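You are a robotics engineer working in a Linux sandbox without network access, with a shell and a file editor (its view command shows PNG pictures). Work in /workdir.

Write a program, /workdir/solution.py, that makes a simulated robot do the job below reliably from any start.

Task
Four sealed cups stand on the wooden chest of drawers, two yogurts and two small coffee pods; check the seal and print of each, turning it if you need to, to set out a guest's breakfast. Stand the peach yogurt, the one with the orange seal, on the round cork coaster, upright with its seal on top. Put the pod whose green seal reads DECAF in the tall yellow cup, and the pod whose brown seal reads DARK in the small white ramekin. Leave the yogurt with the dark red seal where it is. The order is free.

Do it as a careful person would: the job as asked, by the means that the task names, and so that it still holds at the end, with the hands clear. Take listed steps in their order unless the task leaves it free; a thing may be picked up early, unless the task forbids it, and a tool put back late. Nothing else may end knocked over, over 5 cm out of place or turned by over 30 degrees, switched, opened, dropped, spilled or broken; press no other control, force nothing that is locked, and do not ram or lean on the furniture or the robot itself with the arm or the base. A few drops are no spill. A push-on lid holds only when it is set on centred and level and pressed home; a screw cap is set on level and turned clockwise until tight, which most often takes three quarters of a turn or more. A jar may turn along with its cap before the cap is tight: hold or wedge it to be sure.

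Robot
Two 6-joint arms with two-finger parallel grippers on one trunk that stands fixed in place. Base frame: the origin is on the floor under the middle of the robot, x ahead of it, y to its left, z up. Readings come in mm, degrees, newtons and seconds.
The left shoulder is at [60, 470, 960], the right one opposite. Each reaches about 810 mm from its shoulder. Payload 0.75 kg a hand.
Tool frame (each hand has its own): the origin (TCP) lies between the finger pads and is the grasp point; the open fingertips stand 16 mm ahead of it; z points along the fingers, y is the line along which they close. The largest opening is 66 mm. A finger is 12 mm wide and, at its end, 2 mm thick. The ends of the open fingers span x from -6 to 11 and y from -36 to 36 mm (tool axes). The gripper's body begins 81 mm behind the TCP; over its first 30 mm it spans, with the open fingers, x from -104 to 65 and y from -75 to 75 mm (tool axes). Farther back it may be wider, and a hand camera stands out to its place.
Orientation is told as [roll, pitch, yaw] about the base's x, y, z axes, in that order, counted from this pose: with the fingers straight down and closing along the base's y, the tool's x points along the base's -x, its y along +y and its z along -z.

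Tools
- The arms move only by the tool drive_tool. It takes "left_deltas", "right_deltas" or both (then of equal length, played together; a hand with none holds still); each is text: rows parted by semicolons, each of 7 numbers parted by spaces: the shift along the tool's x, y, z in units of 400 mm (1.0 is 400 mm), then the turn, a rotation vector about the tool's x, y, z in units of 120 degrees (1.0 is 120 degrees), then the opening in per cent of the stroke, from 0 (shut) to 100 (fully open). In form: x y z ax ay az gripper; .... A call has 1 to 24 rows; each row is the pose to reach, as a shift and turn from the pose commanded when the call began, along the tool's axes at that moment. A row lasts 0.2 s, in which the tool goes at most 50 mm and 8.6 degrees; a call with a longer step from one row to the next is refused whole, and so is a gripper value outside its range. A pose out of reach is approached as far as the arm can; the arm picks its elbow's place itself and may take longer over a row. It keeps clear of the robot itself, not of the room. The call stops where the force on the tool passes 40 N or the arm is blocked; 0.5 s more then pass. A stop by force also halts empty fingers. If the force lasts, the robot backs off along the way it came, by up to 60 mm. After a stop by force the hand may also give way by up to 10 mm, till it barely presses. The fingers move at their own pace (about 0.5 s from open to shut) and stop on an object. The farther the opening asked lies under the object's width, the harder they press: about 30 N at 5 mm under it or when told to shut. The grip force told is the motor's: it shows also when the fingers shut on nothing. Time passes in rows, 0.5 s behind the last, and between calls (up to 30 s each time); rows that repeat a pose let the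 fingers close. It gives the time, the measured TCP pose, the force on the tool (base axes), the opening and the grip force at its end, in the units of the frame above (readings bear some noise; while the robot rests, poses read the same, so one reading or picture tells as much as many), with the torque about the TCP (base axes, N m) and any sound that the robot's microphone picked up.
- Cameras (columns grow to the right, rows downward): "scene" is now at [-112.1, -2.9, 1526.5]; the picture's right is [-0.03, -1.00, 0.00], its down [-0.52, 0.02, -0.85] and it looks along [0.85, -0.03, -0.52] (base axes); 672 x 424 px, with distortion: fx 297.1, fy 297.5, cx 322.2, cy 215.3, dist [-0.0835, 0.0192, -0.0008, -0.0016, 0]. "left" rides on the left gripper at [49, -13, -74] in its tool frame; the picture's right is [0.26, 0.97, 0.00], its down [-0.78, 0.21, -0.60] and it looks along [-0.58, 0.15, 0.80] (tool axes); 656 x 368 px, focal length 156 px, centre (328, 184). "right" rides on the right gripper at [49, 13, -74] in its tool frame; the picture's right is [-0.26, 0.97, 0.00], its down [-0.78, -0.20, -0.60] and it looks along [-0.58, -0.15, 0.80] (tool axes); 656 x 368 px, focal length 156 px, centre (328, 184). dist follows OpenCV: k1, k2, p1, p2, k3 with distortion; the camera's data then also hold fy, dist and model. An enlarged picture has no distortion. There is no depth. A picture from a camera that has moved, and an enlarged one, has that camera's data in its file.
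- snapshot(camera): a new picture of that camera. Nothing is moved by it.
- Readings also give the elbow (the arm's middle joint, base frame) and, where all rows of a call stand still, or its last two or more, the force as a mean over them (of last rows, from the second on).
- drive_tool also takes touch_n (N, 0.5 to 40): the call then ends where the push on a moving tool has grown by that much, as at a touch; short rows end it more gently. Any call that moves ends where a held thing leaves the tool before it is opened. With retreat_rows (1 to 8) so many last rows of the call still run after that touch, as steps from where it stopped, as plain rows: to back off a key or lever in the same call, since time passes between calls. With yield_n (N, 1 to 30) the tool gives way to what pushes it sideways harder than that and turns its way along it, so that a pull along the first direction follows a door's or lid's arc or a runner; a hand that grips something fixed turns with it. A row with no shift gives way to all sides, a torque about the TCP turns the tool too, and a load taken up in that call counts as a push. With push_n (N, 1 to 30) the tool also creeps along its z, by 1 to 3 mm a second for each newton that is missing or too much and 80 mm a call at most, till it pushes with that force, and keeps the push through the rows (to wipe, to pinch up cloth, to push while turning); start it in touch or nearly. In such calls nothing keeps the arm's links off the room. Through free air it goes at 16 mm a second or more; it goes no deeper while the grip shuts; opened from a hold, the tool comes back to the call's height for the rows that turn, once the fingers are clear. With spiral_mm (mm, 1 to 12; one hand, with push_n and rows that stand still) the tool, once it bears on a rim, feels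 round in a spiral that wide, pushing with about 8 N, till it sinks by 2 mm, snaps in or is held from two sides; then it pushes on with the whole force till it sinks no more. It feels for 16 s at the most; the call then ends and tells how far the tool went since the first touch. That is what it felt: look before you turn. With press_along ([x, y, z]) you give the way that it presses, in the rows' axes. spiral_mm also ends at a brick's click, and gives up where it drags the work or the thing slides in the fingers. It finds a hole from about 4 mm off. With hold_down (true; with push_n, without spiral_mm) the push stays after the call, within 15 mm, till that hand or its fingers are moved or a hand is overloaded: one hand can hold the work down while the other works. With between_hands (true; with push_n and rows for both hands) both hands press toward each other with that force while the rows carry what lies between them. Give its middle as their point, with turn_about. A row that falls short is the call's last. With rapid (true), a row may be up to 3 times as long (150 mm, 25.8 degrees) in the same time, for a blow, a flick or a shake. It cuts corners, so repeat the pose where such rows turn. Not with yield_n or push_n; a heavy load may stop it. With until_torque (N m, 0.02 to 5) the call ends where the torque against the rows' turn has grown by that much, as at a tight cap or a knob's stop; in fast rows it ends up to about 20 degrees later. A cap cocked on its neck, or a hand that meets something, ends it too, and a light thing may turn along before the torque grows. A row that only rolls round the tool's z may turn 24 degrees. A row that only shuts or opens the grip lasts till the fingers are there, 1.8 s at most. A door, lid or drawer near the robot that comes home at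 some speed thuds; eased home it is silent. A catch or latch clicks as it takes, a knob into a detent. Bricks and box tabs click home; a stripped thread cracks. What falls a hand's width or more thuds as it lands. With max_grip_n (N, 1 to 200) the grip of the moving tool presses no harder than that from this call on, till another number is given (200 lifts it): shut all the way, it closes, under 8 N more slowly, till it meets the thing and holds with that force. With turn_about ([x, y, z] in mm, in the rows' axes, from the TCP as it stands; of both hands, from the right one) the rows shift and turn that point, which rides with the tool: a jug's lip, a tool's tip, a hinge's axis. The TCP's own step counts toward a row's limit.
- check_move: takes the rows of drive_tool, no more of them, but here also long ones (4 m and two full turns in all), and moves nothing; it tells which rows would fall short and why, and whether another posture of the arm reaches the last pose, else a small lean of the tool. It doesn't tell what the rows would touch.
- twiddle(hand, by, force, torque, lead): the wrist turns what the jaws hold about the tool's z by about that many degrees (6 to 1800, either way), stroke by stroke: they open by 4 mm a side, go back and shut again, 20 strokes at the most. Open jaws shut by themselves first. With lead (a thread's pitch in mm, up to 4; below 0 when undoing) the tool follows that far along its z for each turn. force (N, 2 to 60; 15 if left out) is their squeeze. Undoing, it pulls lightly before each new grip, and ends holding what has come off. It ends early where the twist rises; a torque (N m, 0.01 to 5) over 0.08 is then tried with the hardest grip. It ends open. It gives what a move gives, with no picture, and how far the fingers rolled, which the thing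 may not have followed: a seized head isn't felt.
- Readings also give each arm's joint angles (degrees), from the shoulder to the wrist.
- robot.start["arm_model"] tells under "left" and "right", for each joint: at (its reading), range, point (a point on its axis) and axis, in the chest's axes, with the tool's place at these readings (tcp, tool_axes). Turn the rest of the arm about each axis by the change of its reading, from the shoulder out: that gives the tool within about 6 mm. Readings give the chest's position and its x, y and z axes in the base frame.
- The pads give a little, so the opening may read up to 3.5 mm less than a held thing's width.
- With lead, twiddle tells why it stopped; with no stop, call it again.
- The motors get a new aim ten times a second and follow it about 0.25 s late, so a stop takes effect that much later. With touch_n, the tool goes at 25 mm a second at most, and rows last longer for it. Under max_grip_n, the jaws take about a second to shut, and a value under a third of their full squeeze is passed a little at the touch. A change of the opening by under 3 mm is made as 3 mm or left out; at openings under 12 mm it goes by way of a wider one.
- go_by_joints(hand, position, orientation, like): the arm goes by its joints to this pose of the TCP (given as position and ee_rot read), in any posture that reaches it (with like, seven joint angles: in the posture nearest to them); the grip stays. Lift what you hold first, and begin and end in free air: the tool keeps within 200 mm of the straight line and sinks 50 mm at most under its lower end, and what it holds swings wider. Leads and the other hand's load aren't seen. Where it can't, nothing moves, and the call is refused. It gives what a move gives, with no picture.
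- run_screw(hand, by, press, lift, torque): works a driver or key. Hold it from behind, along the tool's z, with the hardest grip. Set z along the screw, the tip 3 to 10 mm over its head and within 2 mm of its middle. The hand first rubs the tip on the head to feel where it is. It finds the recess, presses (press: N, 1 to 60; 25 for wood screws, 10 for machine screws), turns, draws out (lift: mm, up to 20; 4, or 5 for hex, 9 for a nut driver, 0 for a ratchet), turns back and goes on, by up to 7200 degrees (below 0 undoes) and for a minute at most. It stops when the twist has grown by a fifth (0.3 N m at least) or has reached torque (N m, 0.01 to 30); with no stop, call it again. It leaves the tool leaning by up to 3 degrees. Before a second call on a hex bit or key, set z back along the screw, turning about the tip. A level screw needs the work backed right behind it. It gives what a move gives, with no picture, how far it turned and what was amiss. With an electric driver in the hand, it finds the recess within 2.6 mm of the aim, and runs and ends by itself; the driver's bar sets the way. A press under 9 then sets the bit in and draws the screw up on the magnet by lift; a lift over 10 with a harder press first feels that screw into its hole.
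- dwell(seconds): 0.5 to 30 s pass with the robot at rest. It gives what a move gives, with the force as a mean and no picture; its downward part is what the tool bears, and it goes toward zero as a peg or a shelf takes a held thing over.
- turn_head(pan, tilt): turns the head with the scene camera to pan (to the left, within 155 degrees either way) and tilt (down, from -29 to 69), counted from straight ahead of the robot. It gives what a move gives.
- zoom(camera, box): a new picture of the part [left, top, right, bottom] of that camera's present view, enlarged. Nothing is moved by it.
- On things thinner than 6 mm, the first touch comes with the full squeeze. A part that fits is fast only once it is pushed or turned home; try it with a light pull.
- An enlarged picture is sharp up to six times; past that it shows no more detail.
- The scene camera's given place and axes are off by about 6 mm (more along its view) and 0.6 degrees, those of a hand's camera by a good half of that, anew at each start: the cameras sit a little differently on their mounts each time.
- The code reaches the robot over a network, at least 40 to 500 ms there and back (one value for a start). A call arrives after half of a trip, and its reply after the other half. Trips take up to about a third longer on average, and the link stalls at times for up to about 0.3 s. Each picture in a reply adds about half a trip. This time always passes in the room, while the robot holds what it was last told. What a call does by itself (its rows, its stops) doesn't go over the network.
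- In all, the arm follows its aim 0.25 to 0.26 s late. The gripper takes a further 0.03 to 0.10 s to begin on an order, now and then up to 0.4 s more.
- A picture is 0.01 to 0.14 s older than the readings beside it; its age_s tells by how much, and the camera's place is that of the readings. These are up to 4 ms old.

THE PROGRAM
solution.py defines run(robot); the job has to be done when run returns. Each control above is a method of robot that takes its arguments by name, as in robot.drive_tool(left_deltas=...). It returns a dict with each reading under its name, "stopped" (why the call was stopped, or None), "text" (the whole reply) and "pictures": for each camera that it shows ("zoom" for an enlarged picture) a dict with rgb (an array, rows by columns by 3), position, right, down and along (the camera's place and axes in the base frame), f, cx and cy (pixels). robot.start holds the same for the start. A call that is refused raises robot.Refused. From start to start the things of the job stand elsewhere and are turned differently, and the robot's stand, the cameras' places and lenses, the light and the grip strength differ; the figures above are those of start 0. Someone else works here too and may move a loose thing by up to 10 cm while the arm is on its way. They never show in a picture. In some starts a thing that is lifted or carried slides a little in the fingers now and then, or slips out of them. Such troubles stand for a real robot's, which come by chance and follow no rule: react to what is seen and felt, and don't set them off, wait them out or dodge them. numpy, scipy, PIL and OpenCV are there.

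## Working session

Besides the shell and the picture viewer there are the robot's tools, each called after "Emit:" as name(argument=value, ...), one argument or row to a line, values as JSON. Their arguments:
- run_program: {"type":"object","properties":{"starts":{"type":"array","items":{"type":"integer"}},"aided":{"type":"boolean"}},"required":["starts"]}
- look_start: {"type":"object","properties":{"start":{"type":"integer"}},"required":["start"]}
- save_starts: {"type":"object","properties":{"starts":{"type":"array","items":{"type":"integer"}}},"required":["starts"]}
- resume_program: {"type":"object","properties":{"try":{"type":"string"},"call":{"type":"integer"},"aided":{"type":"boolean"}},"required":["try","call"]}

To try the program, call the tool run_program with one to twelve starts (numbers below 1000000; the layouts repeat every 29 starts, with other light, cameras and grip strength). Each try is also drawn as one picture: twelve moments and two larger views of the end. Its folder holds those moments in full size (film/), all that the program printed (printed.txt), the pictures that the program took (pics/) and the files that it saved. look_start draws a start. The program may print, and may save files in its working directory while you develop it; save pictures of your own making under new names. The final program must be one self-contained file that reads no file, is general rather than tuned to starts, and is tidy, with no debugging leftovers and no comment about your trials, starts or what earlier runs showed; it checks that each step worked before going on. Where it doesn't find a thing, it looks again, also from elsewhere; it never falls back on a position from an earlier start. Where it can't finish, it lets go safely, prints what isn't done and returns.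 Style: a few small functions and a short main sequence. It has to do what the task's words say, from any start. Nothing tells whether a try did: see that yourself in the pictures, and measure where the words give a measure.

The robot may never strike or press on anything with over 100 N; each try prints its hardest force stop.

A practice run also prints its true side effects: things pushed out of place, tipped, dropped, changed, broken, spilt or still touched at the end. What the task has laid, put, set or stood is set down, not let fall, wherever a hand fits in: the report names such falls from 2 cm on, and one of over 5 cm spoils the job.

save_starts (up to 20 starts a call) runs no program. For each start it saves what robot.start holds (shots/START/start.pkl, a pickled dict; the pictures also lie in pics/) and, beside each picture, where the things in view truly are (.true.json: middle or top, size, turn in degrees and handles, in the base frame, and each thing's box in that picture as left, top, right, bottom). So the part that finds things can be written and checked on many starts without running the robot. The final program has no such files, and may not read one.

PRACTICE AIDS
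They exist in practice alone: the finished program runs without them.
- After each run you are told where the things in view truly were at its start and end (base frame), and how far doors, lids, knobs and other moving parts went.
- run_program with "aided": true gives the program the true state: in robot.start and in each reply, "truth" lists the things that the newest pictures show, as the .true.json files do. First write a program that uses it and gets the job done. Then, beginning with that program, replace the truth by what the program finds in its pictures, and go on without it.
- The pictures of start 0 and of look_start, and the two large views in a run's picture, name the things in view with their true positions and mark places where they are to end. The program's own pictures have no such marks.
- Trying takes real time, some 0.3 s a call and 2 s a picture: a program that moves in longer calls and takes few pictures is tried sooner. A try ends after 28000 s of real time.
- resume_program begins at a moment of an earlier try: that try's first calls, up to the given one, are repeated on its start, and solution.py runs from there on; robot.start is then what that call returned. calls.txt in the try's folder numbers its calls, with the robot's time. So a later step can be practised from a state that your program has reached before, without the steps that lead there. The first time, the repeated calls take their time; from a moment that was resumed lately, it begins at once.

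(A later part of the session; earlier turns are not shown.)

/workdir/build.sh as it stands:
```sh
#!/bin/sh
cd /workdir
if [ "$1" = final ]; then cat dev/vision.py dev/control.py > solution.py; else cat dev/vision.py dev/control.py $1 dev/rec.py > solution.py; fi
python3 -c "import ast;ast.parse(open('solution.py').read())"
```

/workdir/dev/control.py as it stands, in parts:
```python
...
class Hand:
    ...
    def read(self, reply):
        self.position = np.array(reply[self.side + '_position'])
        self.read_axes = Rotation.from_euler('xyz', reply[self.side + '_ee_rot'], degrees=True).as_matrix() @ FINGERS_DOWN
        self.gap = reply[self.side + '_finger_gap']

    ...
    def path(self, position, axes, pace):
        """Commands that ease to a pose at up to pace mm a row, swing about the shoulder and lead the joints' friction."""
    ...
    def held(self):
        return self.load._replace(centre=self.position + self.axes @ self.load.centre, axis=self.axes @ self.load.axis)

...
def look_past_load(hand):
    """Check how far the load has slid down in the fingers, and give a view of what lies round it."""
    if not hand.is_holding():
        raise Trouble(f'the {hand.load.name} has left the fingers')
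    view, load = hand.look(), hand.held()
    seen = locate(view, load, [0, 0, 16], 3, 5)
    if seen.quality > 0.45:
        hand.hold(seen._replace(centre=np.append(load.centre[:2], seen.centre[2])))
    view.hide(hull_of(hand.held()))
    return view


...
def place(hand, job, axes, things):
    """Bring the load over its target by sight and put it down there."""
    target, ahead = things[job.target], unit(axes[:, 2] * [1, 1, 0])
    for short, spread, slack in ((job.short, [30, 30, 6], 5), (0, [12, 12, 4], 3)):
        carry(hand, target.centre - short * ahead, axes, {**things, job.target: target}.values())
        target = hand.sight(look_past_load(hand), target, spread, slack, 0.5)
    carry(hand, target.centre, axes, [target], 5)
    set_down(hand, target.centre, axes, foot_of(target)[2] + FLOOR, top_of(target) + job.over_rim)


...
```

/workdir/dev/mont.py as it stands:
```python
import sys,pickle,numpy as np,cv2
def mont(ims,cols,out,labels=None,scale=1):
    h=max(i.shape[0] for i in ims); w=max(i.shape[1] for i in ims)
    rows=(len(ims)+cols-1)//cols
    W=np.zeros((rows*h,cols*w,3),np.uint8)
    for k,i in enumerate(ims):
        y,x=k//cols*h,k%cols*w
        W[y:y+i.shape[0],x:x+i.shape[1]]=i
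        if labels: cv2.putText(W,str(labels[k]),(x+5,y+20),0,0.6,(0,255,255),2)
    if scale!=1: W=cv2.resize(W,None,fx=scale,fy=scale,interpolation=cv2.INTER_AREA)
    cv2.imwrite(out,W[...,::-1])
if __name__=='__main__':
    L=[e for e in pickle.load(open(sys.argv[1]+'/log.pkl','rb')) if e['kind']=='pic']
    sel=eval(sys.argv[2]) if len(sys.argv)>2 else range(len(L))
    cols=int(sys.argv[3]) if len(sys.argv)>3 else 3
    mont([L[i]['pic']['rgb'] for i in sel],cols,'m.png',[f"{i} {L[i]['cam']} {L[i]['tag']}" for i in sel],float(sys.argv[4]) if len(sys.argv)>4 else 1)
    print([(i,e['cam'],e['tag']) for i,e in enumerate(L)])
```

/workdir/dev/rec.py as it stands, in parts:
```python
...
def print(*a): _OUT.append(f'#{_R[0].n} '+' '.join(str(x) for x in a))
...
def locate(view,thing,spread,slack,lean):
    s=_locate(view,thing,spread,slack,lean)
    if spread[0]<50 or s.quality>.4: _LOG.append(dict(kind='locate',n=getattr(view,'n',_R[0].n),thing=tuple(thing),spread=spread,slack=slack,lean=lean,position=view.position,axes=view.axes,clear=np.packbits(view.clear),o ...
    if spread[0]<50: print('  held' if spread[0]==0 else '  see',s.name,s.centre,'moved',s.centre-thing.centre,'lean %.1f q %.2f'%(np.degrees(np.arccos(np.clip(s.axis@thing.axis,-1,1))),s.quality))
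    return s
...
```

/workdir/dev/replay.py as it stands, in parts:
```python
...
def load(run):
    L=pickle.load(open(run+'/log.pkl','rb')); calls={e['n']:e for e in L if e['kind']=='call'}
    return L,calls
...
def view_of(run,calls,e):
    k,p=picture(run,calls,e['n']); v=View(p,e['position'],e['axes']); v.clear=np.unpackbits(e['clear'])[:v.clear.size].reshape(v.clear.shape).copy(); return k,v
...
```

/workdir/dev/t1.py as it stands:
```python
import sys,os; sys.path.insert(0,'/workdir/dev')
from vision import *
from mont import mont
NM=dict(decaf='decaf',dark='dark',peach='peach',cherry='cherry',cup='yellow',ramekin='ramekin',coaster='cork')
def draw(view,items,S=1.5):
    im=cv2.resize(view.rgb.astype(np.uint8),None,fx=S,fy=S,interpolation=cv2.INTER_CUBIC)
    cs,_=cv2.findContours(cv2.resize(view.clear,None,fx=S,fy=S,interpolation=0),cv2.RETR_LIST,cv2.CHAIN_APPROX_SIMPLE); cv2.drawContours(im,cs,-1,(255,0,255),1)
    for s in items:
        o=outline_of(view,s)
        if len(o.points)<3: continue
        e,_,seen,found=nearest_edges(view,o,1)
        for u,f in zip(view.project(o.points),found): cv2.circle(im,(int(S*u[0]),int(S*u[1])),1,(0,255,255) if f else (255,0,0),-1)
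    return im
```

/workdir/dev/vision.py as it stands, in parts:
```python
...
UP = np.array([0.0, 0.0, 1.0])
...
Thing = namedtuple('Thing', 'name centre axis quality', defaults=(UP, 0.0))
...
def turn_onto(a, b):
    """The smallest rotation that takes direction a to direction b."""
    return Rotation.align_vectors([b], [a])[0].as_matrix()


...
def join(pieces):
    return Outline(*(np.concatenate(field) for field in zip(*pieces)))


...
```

View /workdir/m.png

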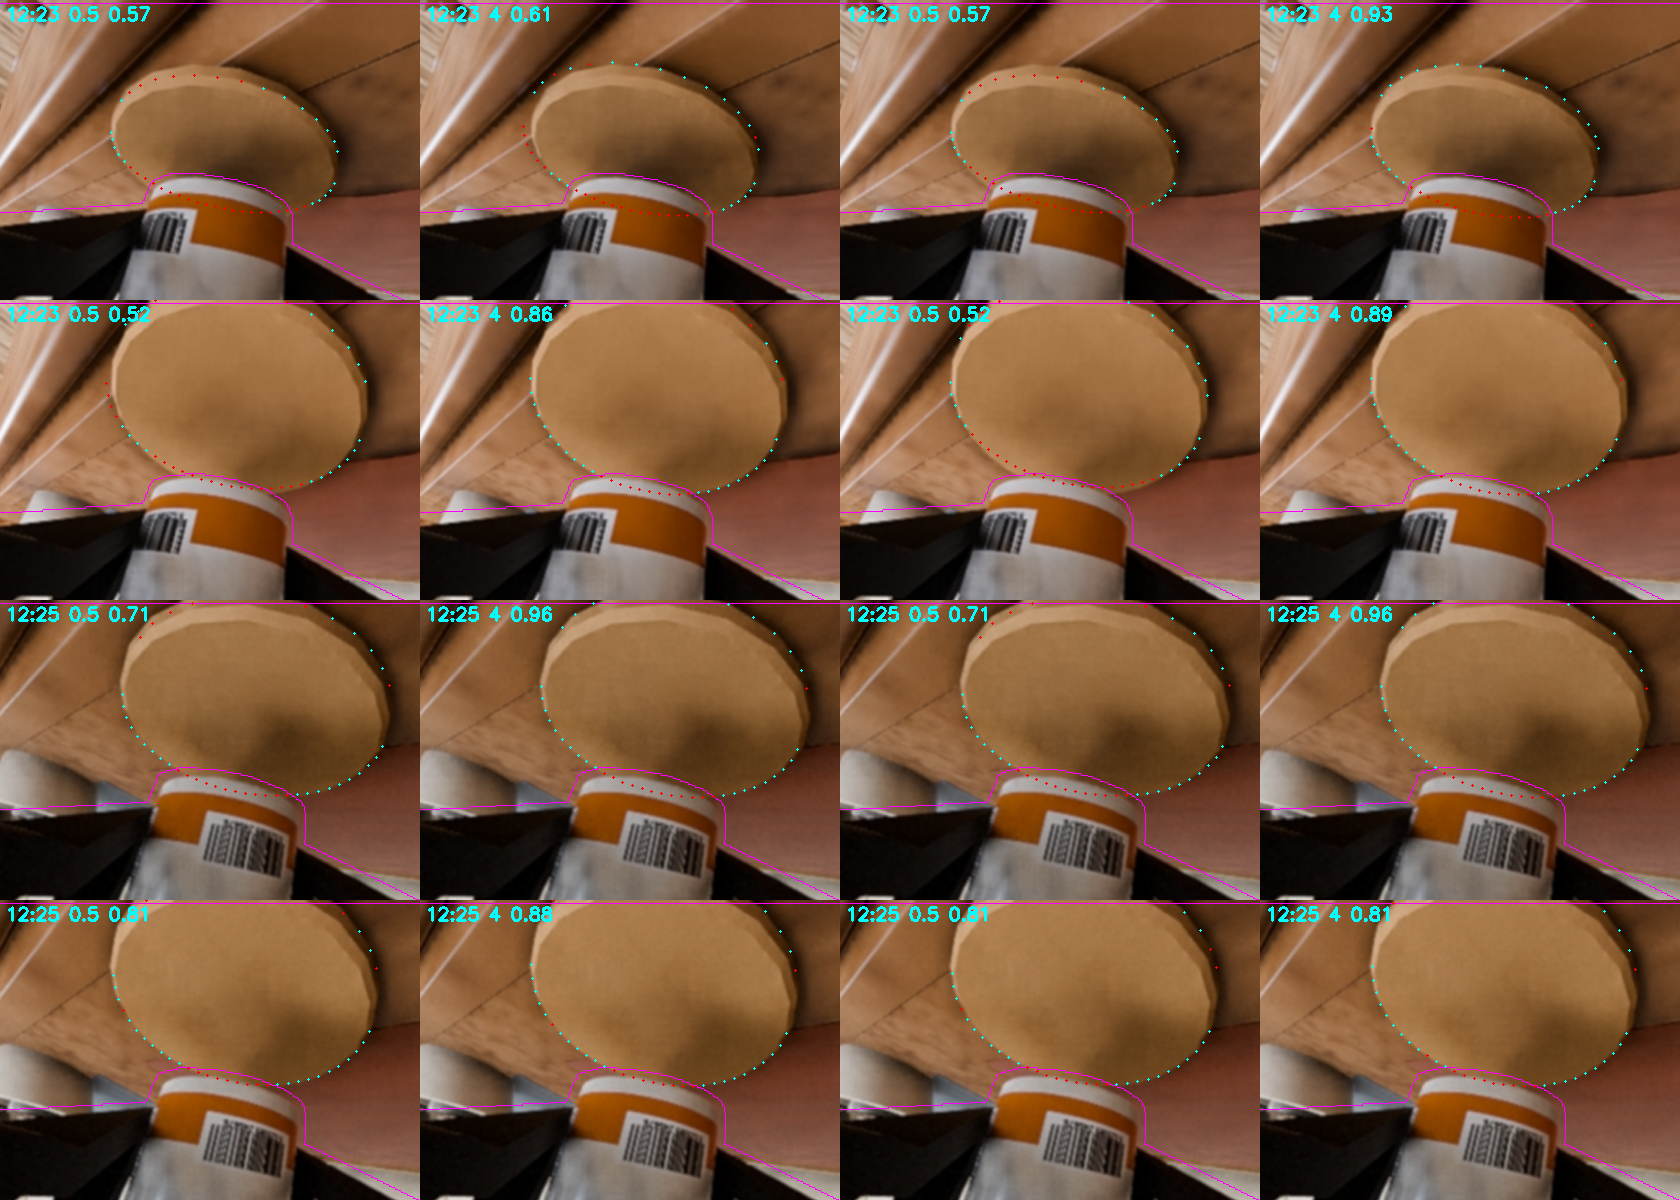

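```bash
cd /workdir && cat > dev/evalp.py <<'E'
import sys; sys.path.insert(0,'/workdir/dev')
from replay import *
from t1 import NM
np.set_printoptions(suppress=True,precision=1,linewidth=220)
leans=eval(sys.argv[1]); R={}
for run in sys.argv[2:]:
    L,calls=load(run); T={}; held=None; last=None
    for e in L:
        if e['kind']=='call':
            for t in e['r'].get('truth') or []:
                for k,v in NM.items():
                    if t['name'].startswith(v): T[k]=np.array(t['centre'],float)
        if e['kind']!='locate' or e['spread'][0]>=45: continue
        if e['spread'][0] in (0,6): held=e; continue
        th=Thing(*e['thing'])
        if th.name not in('cup','ramekin','coaster') or held is None or held['n']!=e['n']: continue
        k,v=view_of(run,calls,e); ld=Thing(*held['thing']); row=[]
        for lean in leans:
            s=locate(v,th,e['spread'],e['slack'],lean)
            err=turn_onto(s.axis,UP)@(s.centre-ld.centre)-(T[th.name]-T[ld.name])
            R.setdefault((th.name,e['spread'][0],lean),[]).append([*err,s.quality])
            row.append(f"{err} l{np.degrees(np.arccos(s.axis[2])):.1f} q{s.quality:.2f}")
        print(os.path.basename(run),e['n'],th.name[:3],' | '.join(row))
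for k in sorted(R):
    a=np.array(R[k]); h=np.hypot(a[:,0],a[:,1]); print(k,len(a),'xy rms %.1f max %.1f z mean %.1f sd %.1f q min %.2f mean %.2f'%(np.sqrt((h**2).mean()),h.max(),a[:,2].mean(),a[:,2].std(),a[:,3].min(),a[:,3].mean()))
E
python3 dev/evalp.py "[.5,1.5,3,6]" runs/012* runs/011_start[478] runs/010_start[2-6]
```

```text
012_start11 19 cup [-1.8 -0.8 -0.8] l0.4 q0.86 | [-1.9 -1.9 -0.7] l1.2 q0.86 | [-1.8 -2.4 -0.8] l1.4 q0.86 | [-1.8 -2.5 -0.8] l1.5 q0.84
012_start11 21 cup [ 2.5  2.  -0.5] l0.3 q0.94 | [ 2.5  1.6 -0.7] l0.8 q0.98 | [ 2.5  1.5 -0.8] l0.8 q1.00 | [ 2.5  1.5 -0.8] l0.9 q1.00
012_start11 49 ram [ 1.6  3.2 -2.5] l0.1 q0.90 | [ 1.1  3.7 -2.6] l0.6 q0.91 | [ 0.9  3.8 -2.5] l0.8 q0.90 | [ 0.9  3.8 -2.5] l0.8 q0.91
012_start11 51 ram [ 1.7  2.6 -1.8] l0.1 q0.92 | [ 1.6  2.7 -1.8] l0.3 q0.92 | [ 1.4  2.8 -1.7] l0.4 q0.92 | [ 1.4  2.9 -1.7] l0.5 q0.92
012_start11 76 coa [ 3.3  4.  -2.1] l0.1 q0.94 | [-0.1  2.8 -1.7] l1.4 q0.97 | [-1.1  2.3 -1.9] l2.0 q0.94 | [-1.9  2.1 -1.8] l2.4 q1.00
012_start11 78 coa [ 0.5  4.  -1.7] l0.2 q0.91 | [-2.7  3.1 -1.1] l1.4 q0.91 | [-4.4  2.4 -1. ] l2.3 q0.97 | [-4.9  2.4 -1. ] l2.5 q0.97
012_start18 23 cup [ 1.5  0.1 -1.5] l0.5 q0.80 | [ 0.8  0.  -0.6] l1.4 q0.86 | [ 0.7 -0.1 -0.5] l1.6 q0.88 | [ 0.7 -0.2 -0.4] l1.7 q0.88
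012_start18 26 cup [ 1.1  0.  -0.1] l0.3 q1.00 | [ 1.  -0.3 -0.1] l0.6 q1.00 | [ 1.  -0.4 -0.1] l0.7 q1.00 | [ 0.9 -0.4 -0.1] l0.7 q1.00
012_start18 52 ram [ 1.8  1.8 -0.3] l0.0 q0.89 | [ 1.8  1.7 -0.2] l0.1 q0.85 | [ 1.7  1.8 -0.3] l0.1 q0.89 | [ 1.8  1.8 -0.3] l0.1 q0.91
012_start18 54 ram [2.  2.2 0.3] l0.3 q0.84 | [2.3 2.4 0.3] l0.8 q0.80 | [2.3 2.3 0.6] l0.8 q0.80 | [2.4 2.4 0.3] l0.8 q0.81
012_start18 83 coa [ 0.6  0.9 -0.7] l0.2 q0.90 | [-0.3  0.7 -0.8] l0.8 q0.93 | [-1.6  0.4 -0.8] l1.5 q1.00 | [-1.6  0.4 -0.8] l1.5 q1.00
012_start18 85 coa [-0.1  1.1 -0.3] l0.3 q0.90 | [-1.1  0.8 -0.5] l1.1 q1.00 | [-1.3  0.7 -0.4] l1.2 q0.93 | [-1.3  0.8 -0.4] l1.2 q0.93
012_start23 20 cup [ 2.5  1.9 -0.6] l0.4 q0.87 | [2.  2.3 0. ] l1.0 q0.91 | [2.1 2.4 0.1] l1.1 q0.89 | [2.1 2.4 0.2] l1.1 q0.89
012_start23 22 cup [-0.6  0.9  0.1] l0.3 q0.99 | [-0.6  1.   0.2] l0.6 q0.99 | [-0.5  1.   0.3] l0.7 q0.99 | [-0.5  1.   0.3] l0.7 q0.99
012_start23 46 ram [ 2.   1.8 -1.7] l0.2 q0.88 | [ 2.   2.1 -1.8] l0.5 q0.91 | [ 2.   2.1 -1.8] l0.5 q0.91 | [ 1.9  2.3 -1.8] l0.7 q0.91
012_start23 48 ram [ 2.   2.2 -2.7] l0.1 q0.89 | [ 2.   2.4 -2.7] l0.3 q0.91 | [ 2.1  2.6 -2.9] l0.4 q0.87 | [ 1.8  2.8 -2.7] l0.6 q0.87
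012_start23 76 coa [ 2.3 -1.5  1.1] l0.1 q0.57 | [-3.4  0.5  3.1] l1.1 q0.55 | [-2.6  0.8  2.6] l2.6 q0.61 | [-3.   0.6  2.6] l2.8 q0.61
012_start23 79 coa [ 0.2 -2.3  2. ] l0.1 q0.52 | [-0.8 -1.6  2.6] l1.6 q0.62 | [-2.  -1.7  1.7] l3.7 q0.82 | [-2.9 -1.   1.3] l5.3 q0.89
012_start24 20 cup [ 0.5  0.7 -0.5] l0.5 q0.78 | [ 2.4 -0.8 -1.4] l1.0 q0.81 | [ 2.5 -1.3 -1.6] l1.3 q0.80 | [ 2.5 -1.4 -1.6] l1.4 q0.80
012_start24 22 cup [-0.1 -0.1 -0.3] l0.4 q0.90 | [ 0.5 -0.7 -1. ] l0.8 q0.95 | [ 0.4 -0.8 -1. ] l1.0 q0.95 | [ 0.4 -0.8 -1. ] l1.0 q0.95
012_start24 48 ram [ 2.   1.8 -1.8] l0.2 q0.89 | [ 2.2  1.8 -1.8] l0.4 q0.88 | [ 2.2  1.8 -1.8] l0.4 q0.88 | [ 2.2  1.9 -1.8] l0.4 q0.88
012_start24 50 ram [ 1.9  2.2 -1.4] l0.1 q0.94 | [ 1.9  2.2 -1.4] l0.1 q0.92 | [ 1.9  2.2 -1.4] l0.1 q0.92 | [ 1.8  2.2 -1.4] l0.1 q0.94
012_start24 77 coa [ 3.2 -0.2  0. ] l0.3 q0.89 | [ 1.8 -1.3  0.2] l1.3 q0.89 | [ 0.7 -2.   0.2] l2.0 q0.96 | [ 0.4 -2.1  0.2] l2.1 q0.96
012_start24 79 coa [ 3.1  0.6 -1. ] l0.2 q0.97 | [ 1.2 -0.4 -1. ] l1.1 q0.97 | [ 0.9 -0.5 -1. ] l1.3 q1.00 | [ 0.7 -0.5 -1.1] l1.4 q0.97
012_start25 21 cup [ 6.7 -0.3 -1.5] l0.1 q0.77 | [ 4.9  0.7 -0.2] l0.9 q0.79 | [ 6.9 -0.2 -1.6] l0.2 q0.77 | [ 6.9 -0.2 -1.5] l0.2 q0.77
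012_start25 23 cup [ 2.  -0.3 -1.4] l0.1 q0.95 | [ 2.  -0.3 -1.4] l0.2 q0.95 | [ 2.  -0.3 -1.4] l0.3 q0.96 | [ 1.9 -0.3 -1.3] l0.3 q0.96
012_start25 51 ram [ 0.9  1.7 -2.5] l0.1 q0.91 | [ 0.9  1.8 -2.5] l0.2 q0.93 | [ 0.8  1.9 -2.5] l0.2 q0.93 | [ 0.9  1.9 -2.6] l0.2 q0.93
012_start25 53 ram [ 1.5  1.9 -2.3] l0.2 q0.94 | [ 1.5  2.  -2.3] l0.3 q0.91 | [ 1.5  2.1 -2.3] l0.4 q0.91 | [ 1.4  2.1 -2.3] l0.4 q0.91
012_start25 79 coa [1.7 0.5 0.4] l0.3 q0.71 | [-0.1 -0.6  0.2] l1.8 q0.89 | [-0.4 -1.  -0.1] l2.2 q0.93 | [-0.5 -0.9 -0.1] l2.4 q0.93
012_start25 81 coa [ 2.3  0.8 -0.3] l0.2 q0.81 | [ 0.4  0.  -0.4] l1.3 q0.92 | [-0.6 -0.4 -0.5] l2.0 q0.92 | [-0.7 -0.3 -0.6] l2.1 q0.88
012_start26 19 cup [ 1.9  1.4 -1.1] l0.5 q0.88 | [ 1.4  1.5 -0.3] l1.3 q0.86 | [ 2.5  0.9 -1. ] l1.1 q0.88 | [ 2.4  0.9 -0.9] l1.1 q0.88
012_start26 21 cup [0.5 0.3 1. ] l0.0 q0.92 | [0.5 0.3 0.9] l0.2 q0.92 | [0.5 0.3 0.9] l0.2 q0.94 | [0.7 0.3 0.9] l0.1 q0.94
012_start26 47 ram [ 1.3  1.5 -3.2] l0.1 q0.90 | [ 1.1  1.6 -3.1] l0.2 q0.88 | [ 1.   1.8 -3.2] l0.4 q0.90 | [ 0.6  2.1 -3.1] l0.9 q0.93
012_start26 49 ram [ 1.2  2.4 -2.3] l0.1 q0.91 | [ 0.9  2.6 -2.1] l0.3 q0.91 | [ 0.5  3.2 -2.3] l0.9 q0.91 | [ 0.4  3.2 -2.2] l0.9 q0.89
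012_start26 74 coa [ 0.4 -0.7 -0.7] l0.2 q0.78 | [-0.2 -0.5 -0.5] l1.1 q0.88 | [-0.8 -0.6 -0.7] l2.1 q0.96 | [-1.  -0.6 -0.8] l2.4 q0.92
012_start26 77 coa [ 2.6 -2.2 -0.4] l0.1 q1.00 | [ 1.9 -2.1 -0.5] l0.8 q1.00 | [-0.4 -0.7 -0.7] l2.4 q0.95 | [-0.8 -0.5 -0.7] l2.8 q0.95
011_start4 19 cup [ 6.9  1.8 -2.7] l0.3 q0.81 | [ 6.8  2.2 -2. ] l1.1 q0.79 | [ 6.1  2.4 -1.3] l1.6 q0.82 | [ 6.   2.3 -1.2] l1.7 q0.80
011_start4 21 cup [ 3.9 -0.9 -1.9] l0.3 q0.94 | [ 3.8 -0.7 -1.7] l0.7 q0.98 | [ 3.7 -0.7 -1.7] l0.8 q1.00 | [ 3.8 -0.7 -1.7] l0.9 q1.00
011_start4 48 ram [ 0.9  2.2 -1.9] l0.1 q0.89 | [ 1.2  2.1 -2.1] l0.3 q0.87 | [ 1.3  2.  -2. ] l0.5 q0.88 | [ 1.3  1.8 -1.9] l0.6 q0.88
011_start4 50 ram [ 1.1  0.8 -1.2] l0.0 q0.89 | [ 1.1  0.7 -0.8] l0.1 q0.91 | [ 1.2  0.6 -0.8] l0.2 q0.89 | [ 1.1  0.7 -0.8] l0.1 q0.89
011_start4 76 coa [2.8 2.  0.7] l0.3 q0.84 | [1.1 1.  0.9] l1.4 q0.92 | [0.  0.4 0.9] l2.1 q0.96 | [-0.1  0.3  0.8] l2.3 q0.96
011_start4 79 coa [ 1.7  1.1 -1.2] l0.2 q0.93 | [-0.2  0.4 -1. ] l1.1 q0.96 | [-1.4 -0.1 -1. ] l1.8 q0.90 | [-1.6 -0.2 -1. ] l1.9 q0.90
011_start7 21 cup [0.  0.5 0.1] l0.1 q0.85 | [ 0.3  0.3 -0.2] l0.1 q0.86 | [0.  0.4 0. ] l0.2 q0.86 | [ 0.1  0.3 -0. ] l0.2 q0.85
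011_start7 24 cup [0.8 1.9 0.3] l0.2 q0.92 | [0.7 1.8 0.4] l0.3 q0.92 | [0.7 1.8 0.5] l0.3 q0.92 | [0.6 1.8 0.5] l0.3 q0.92
011_start7 48 ram [ 1.8  1.6 -2.8] l0.2 q0.87 | [ 2.2  1.6 -2.9] l0.6 q0.87 | [ 2.3  1.6 -2.9] l0.7 q0.85 | [ 2.5  0.9 -2.8] l0.9 q0.84
011_start7 50 ram [ 1.3  0.7 -1.1] l0.1 q0.81 | [ 1.3  0.8 -1. ] l0.2 q0.79 | [ 1.2  0.9 -1. ] l0.3 q0.85 | [ 1.3  1.  -1.2] l0.3 q0.84
011_start7 78 coa [1.1 0.3 1.2] l0.1 q0.92 | [ 0.1 -0.2  1.4] l0.6 q0.93 | [-0.9 -0.6  1.6] l1.1 q0.93 | [-1.2 -0.6  1.6] l1.2 q0.93
011_start7 80 coa [-0.5  0.5 -0.9] l0.2 q0.86 | [-1.4  0.  -0.8] l0.7 q0.89 | [-2.1 -0.5 -0.8] l1.2 q0.89 | [-2.4 -0.6 -0.7] l1.3 q0.96
011_start8 20 cup [-1.6  3.   0.3] l0.4 q0.88 | [-0.5  2.5 -0.1] l0.9 q0.88 | [-0.5  2.5 -0. ] l1.0 q0.88 | [-0.9  2.6  0.4] l1.3 q0.88
011_start8 22 cup [-0.6  4.1 -0.5] l0.1 q1.00 | [-0.6  4.  -0.4] l0.4 q1.00 | [-0.6  4.  -0.4] l0.5 q1.00 | [-0.6  3.9 -0.4] l0.6 q1.00
011_start8 51 ram [ 1.2  1.2 -1. ] l0.2 q0.87 | [ 1.2  1.2 -1.4] l0.3 q0.89 | [ 0.7  2.  -1.7] l0.8 q0.88 | [ 1.1  1.4 -1.5] l0.4 q0.89
011_start8 53 ram [ 2.9  3.2 -1.8] l0.0 q0.87 | [ 2.8  3.6 -2.2] l0.2 q0.85 | [ 2.7  3.7 -2.1] l0.3 q0.89 | [ 2.7  3.8 -2.1] l0.4 q0.87
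011_start8 82 coa [0.1 0.3 1. ] l0.3 q0.96 | [-0.8 -0.2  0.9] l1.2 q0.96 | [-1.2 -0.3  0.7] l1.6 q0.93 | [-1.4 -0.4  0.8] l1.8 q0.93
011_start8 84 coa [-1.2  0.2 -0.4] l0.3 q0.97 | [-1.7  0.  -0.6] l0.8 q0.97 | [-1.9 -0.1 -0.6] l1.0 q0.97 | [-1.8 -0.2 -0.7] l1.0 q0.97
010_start2 19 cup [-0.3 -2.2 -2.2] l0.1 q0.84 | [-1.3 -1.4 -1.2] l0.4 q0.84 | [-1.6 -1.2 -1.7] l0.7 q0.85 | [-1.7 -0.9 -2.6] l1.0 q0.84
010_start2 21 cup [-1.1 -0.3  2.6] l0.6 q0.79 | [-0.9 -0.9  1.9] l1.2 q0.82 | [-1.2 -0.9  2.3] l1.2 q0.84 | [-1.  -0.9  2.2] l1.3 q0.84
010_start2 49 ram [ 3.5  1.6 -1.4] l0.3 q0.91 | [ 3.8  1.6 -1.5] l0.6 q0.90 | [ 3.6  1.8 -1.5] l0.5 q0.88 | [ 3.6  1.8 -1.5] l0.5 q0.88
010_start2 51 ram [ 1.5  1.4 -0.6] l0.1 q0.91 | [ 1.5  1.5 -0.6] l0.3 q0.91 | [ 1.4  1.8 -0.7] l0.5 q0.88 | [ 1.6  1.5 -0.7] l0.3 q0.88
010_start2 77 coa [-2.5  0.9  2.5] l0.3 q0.77 | [-1.3  0.2  0.6] l1.6 q0.97 | [-1.3  0.2  0.6] l1.7 q0.97 | [-1.3  0.3  0.6] l1.8 q0.97
010_start2 79 coa [-1.1 -0.2 -0.5] l0.6 q0.90 | [-0.9  0.4 -0.4] l1.2 q0.97 | [-0.8  0.5 -0.5] l1.3 q0.97 | [-0.8  0.6 -0.4] l1.3 q0.97
010_start3 20 cup [ 2.4 -1.9 -2.7] l0.1 q0.77 | [-0.   0.9 -1.1] l1.6 q0.82 | [-1.   2.4 -0.9] l2.3 q0.80 | [-1.3  2.4 -1.9] l2.8 q0.80
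010_start3 22 cup [-1.6 -0.3  2.9] l0.4 q0.71 | [ 0.4 -1.7 -1.6] l1.7 q0.79 | [ 0.3 -1.8 -1.6] l1.8 q0.77 | [ 0.2 -1.8 -1.5] l1.8 q0.79
010_start3 51 ram [ 2.   0.3 -3.1] l0.1 q0.92 | [ 1.8  0.6 -3.1] l0.5 q0.90 | [ 1.6  0.8 -3.1] l0.8 q0.94 | [ 1.6  0.8 -3.1] l0.8 q0.94
010_start3 53 ram [ 0.9  1.8 -1.5] l0.2 q0.89 | [ 0.9  2.1 -1.7] l0.4 q0.91 | [ 0.6  2.2 -1.6] l0.7 q0.93 | [ 0.5  2.4 -1.6] l0.9 q0.93
010_start3 80 coa [1.4 1.9 0.8] l0.7 q0.88 | [1.  1.3 0.9] l1.4 q0.97 | [0.9 1.3 0.9] l1.5 q0.97 | [0.9 1.3 0.9] l1.5 q0.94
010_start3 82 coa [-1.1 -0.  -0.2] l0.4 q0.91 | [-1.2 -0.2 -0.2] l0.8 q0.94 | [-1.2 -0.4 -0.3] l0.9 q0.97 | [-1.3 -0.4 -0.3] l1.0 q0.97
010_start4 22 cup [ 4.8  5.4 -2.4] l0.1 q0.53 | [ 3.2  5.5 -1. ] l1.1 q0.57 | [ 3.6  5.5 -1.2] l1.4 q0.57 | [ 3.5  5.4 -1. ] l1.6 q0.55
010_start4 26 cup [-1.   1.7  0.1] l0.3 q0.78 | [-1.   1.6  0. ] l0.9 q0.78 | [-1.   1.6 -0. ] l1.2 q0.78 | [-0.6  1.5 -0.3] l0.5 q0.78
010_start4 52 ram [ 1.3  1.4 -2.3] l0.0 q0.89 | [ 0.   0.4 -3. ] l1.6 q0.93 | [ 1.6  1.1 -2.4] l0.6 q0.88 | [ 1.4  1.2 -2.3] l0.4 q0.87
010_start4 56 ram [ 0.7  1.3 -1.6] l0.1 q0.89 | [ 0.7  1.5 -1.5] l0.4 q0.91 | [ 0.7  1.4 -1.5] l0.4 q0.92 | [ 0.7  1.4 -1.6] l0.4 q0.91
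010_start4 85 coa [-2.9  1.5  3.9] l0.2 q0.64 | [-0.3  0.   1. ] l2.3 q1.00 | [-0.4  0.   1.1] l2.5 q1.00 | [-0.4 -0.   1. ] l2.5 q1.00
010_start4 87 coa [ 0.1  1.  -0.2] l0.5 q0.66 | [-0.3  0.2 -0.6] l2.1 q0.97 | [-0.5  0.2 -0.6] l2.4 q0.97 | [-0.5  0.1 -0.6] l2.5 q0.97
010_start5 19 cup [-0.9  0.8 -1.4] l0.1 q0.88 | [-0.7  0.5 -1.5] l0.2 q0.88 | [-1.   0.6 -1.1] l0.3 q0.88 | [-0.8  0.5 -1.4] l0.3 q0.88
010_start5 21 cup [ 0.2  1.3 -0.2] l0.3 q0.94 | [ 0.3  1.  -0.5] l0.6 q0.94 | [ 0.2  0.9 -0.4] l0.6 q0.96 | [-0.3  1.6  1. ] l0.7 q0.96
010_start5 49 ram [ 1.8  1.4 -2.1] l0.1 q0.89 | [ 1.7  1.5 -2.1] l0.2 q0.94 | [ 1.7  1.6 -2.1] l0.3 q0.92 | [ 1.7  1.6 -2.1] l0.2 q0.94
010_start5 51 ram [ 1.7  0.8 -0.9] l0.1 q0.91 | [ 1.7  0.9 -0.9] l0.2 q0.91 | [ 1.7  1.  -0.9] l0.3 q0.93 | [ 1.7  1.  -0.9] l0.3 q0.89
010_start5 78 coa [-1.9  0.5 -0.7] l0.3 q0.93 | [-2.1  0.4 -0.6] l0.6 q0.93 | [-2.1  0.3 -0.6] l0.6 q0.93 | [-2.1  0.3 -0.6] l0.6 q0.93
010_start5 80 coa [-1.1  0.5 -0.1] l0.2 q0.93 | [-1.1  0.3 -0.1] l0.4 q0.93 | [-1.1  0.3 -0. ] l0.5 q0.97 | [-1.1  0.3 -0. ] l0.6 q0.93
010_start6 21 cup [ 0.4 -0.9 -1.7] l0.2 q0.85 | [ 1.  -1.2 -2.2] l0.5 q0.90 | [ 0.9 -1.1 -2.1] l0.5 q0.88 | [ 1.1 -1.2 -2.1] l0.6 q0.90
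010_start6 23 cup [-0.2  0.6  0.1] l0.5 q0.87 | [-0.2 -0.  -0.1] l1.4 q0.93 | [-0.3 -0.2 -0.1] l1.7 q0.96 | [-0.3 -0.2 -0.1] l1.7 q0.96
010_start6 52 ram [ 2.3  1.6 -2.6] l0.2 q0.81 | [ 2.2  1.9 -2.7] l0.5 q0.85 | [ 2.2  2.  -2.8] l0.5 q0.85 | [ 2.2  2.  -2.9] l0.6 q0.85
010_start6 54 ram [ 0.4  1.3 -0.6] l0.1 q0.85 | [ 0.4  1.5 -0.7] l0.3 q0.85 | [ 0.6  1.3 -0.7] l0.3 q0.85 | [ 0.4  1.9 -1.1] l0.5 q0.83
010_start6 83 coa [ 4.8 -0.7 -0.4] l0.3 q0.73 | [ 0.2  0.5 -0.2] l2.1 q0.97 | [ 0.   0.4 -0.1] l2.6 q0.94 | [-0.   0.4 -0.1] l2.7 q0.94
010_start6 85 coa [ 3.  -0.5  0.1] l0.2 q0.74 | [-1.2  0.1  0.2] l1.7 q0.94 | [-1.4  0.1  0.3] l2.0 q1.00 | [-1.4  0.1  0.4] l2.2 q1.00
('coaster', 10, 0.5) 5 xy rms 1.7 max 3.0 z mean -0.2 sd 0.2 q min 0.66 mean 0.83
('coaster', 10, 1.5) 5 xy rms 1.0 max 1.2 z mean -0.2 sd 0.3 q min 0.93 mean 0.95
('coaster', 10, 3) 5 xy rms 1.1 max 1.4 z mean -0.2 sd 0.3 q min 0.97 mean 0.97
('coaster', 10, 6) 5 xy rms 1.1 max 1.4 z mean -0.2 sd 0.3 q min 0.93 mean 0.97
('coaster', 12, 0.5) 9 xy rms 2.5 max 4.0 z mean -0.5 sd 1.0 q min 0.52 mean 0.87
('coaster', 12, 1.5) 9 xy rms 2.0 max 4.1 z mean -0.4 sd 1.1 q min 0.62 mean 0.92
('coaster', 12, 3) 9 xy rms 2.3 max 5.1 z mean -0.5 sd 0.8 q min 0.82 mean 0.93
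('coaster', 12, 6) 9 xy rms 2.5 max 5.5 z mean -0.6 sd 0.7 q min 0.88 mean 0.94
('coaster', 30, 0.5) 14 xy rms 2.8 max 5.2 z mean 0.5 sd 1.4 q min 0.57 mean 0.82
('coaster', 30, 1.5) 14 xy rms 1.6 max 3.4 z mean 0.4 sd 1.1 q min 0.55 mean 0.91
('coaster', 30, 3) 14 xy rms 1.6 max 2.7 z mean 0.3 sd 1.1 q min 0.61 mean 0.93
('coaster', 30, 6) 14 xy rms 1.7 max 3.0 z mean 0.3 sd 1.1 q min 0.61 mean 0.93
('cup', 10, 0.5) 5 xy rms 1.4 max 2.0 z mean 1.1 sd 1.3 q min 0.71 mean 0.82
('cup', 10, 1.5) 5 xy rms 1.4 max 1.9 z mean -0.0 sd 1.1 q min 0.78 mean 0.85
('cup', 10, 3) 5 xy rms 1.4 max 1.9 z mean 0.1 sd 1.3 q min 0.77 mean 0.86
('cup', 10, 6) 5 xy rms 1.4 max 1.8 z mean 0.3 sd 1.2 q min 0.78 mean 0.86
('cup', 12, 0.5) 9 xy rms 2.4 max 4.1 z mean -0.4 sd 0.8 q min 0.90 mean 0.95
('cup', 12, 1.5) 9 xy rms 2.4 max 4.1 z mean -0.4 sd 0.8 q min 0.92 mean 0.97
('cup', 12, 3) 9 xy rms 2.4 max 4.0 z mean -0.4 sd 0.8 q min 0.92 mean 0.97
('cup', 12, 6) 9 xy rms 2.4 max 4.0 z mean -0.4 sd 0.8 q min 0.92 mean 0.97
('cup', 30, 0.5) 14 xy rms 3.8 max 7.2 z mean -1.3 sd 0.9 q min 0.53 mean 0.81
('cup', 30, 1.5) 14 xy rms 3.4 max 7.1 z mean -0.9 sd 0.7 q min 0.57 mean 0.83
('cup', 30, 3) 14 xy rms 3.7 max 6.9 z mean -1.0 sd 0.7 q min 0.57 mean 0.83
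('cup', 30, 6) 14 xy rms 3.7 max 6.9 z mean -1.1 sd 0.8 q min 0.55 mean 0.83
('ramekin', 10, 0.5) 5 xy rms 1.8 max 2.0 z mean -1.0 sd 0.4 q min 0.85 mean 0.89
('ramekin', 10, 1.5) 5 xy rms 1.9 max 2.2 z mean -1.1 sd 0.4 q min 0.85 mean 0.90
('ramekin', 10, 3) 5 xy rms 1.9 max 2.3 z mean -1.1 sd 0.4 q min 0.85 mean 0.90
('ramekin', 10, 6) 5 xy rms 2.0 max 2.4 z mean -1.2 sd 0.4 q min 0.83 mean 0.89
('ramekin', 12, 0.5) 9 xy rms 2.8 max 4.3 z mean -1.6 sd 0.8 q min 0.81 mean 0.89
('ramekin', 12, 1.5) 9 xy rms 2.9 max 4.6 z mean -1.6 sd 0.9 q min 0.79 mean 0.88
('ramekin', 12, 3) 9 xy rms 3.0 max 4.6 z mean -1.5 sd 1.0 q min 0.80 mean 0.89
('ramekin', 12, 6) 9 xy rms 3.0 max 4.6 z mean -1.6 sd 0.9 q min 0.81 mean 0.88
('ramekin', 30, 0.5) 14 xy rms 2.6 max 3.9 z mean -2.1 sd 0.8 q min 0.81 mean 0.89
('ramekin', 30, 1.5) 14 xy rms 2.6 max 4.2 z mean -2.2 sd 0.8 q min 0.85 mean 0.89
('ramekin', 30, 3) 14 xy rms 2.7 max 4.0 z mean -2.2 sd 0.7 q min 0.85 mean 0.89
('ramekin', 30, 6) 14 xy rms 2.7 max 4.0 z mean -2.2 sd 0.7 q min 0.84 mean 0.89
```

```bash
cd /workdir && python3 - <<'E'
s=open('dev/control.py').read()
def rep(a,b):
    global s
    assert s.count(a)==1,(s.count(a),a)
    s=s.replace(a,b)
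rep("((job.short, [30, 30, 6], 5), (0, [12, 12, 4], 3))","((job.short, [30, 30, 10], 5), (0, [12, 12, 5], 3))")
rep("target, spread, slack, 0.5)","target, spread, slack, 3)")
rep("np.append(load.centre[:2], seen.centre[2])","np.append(load.centre[:2], min(seen.centre[2], load.centre[2] + 2))")
open('dev/control.py','w').write(s)
E
./build.sh
```

```text
(no output)
```

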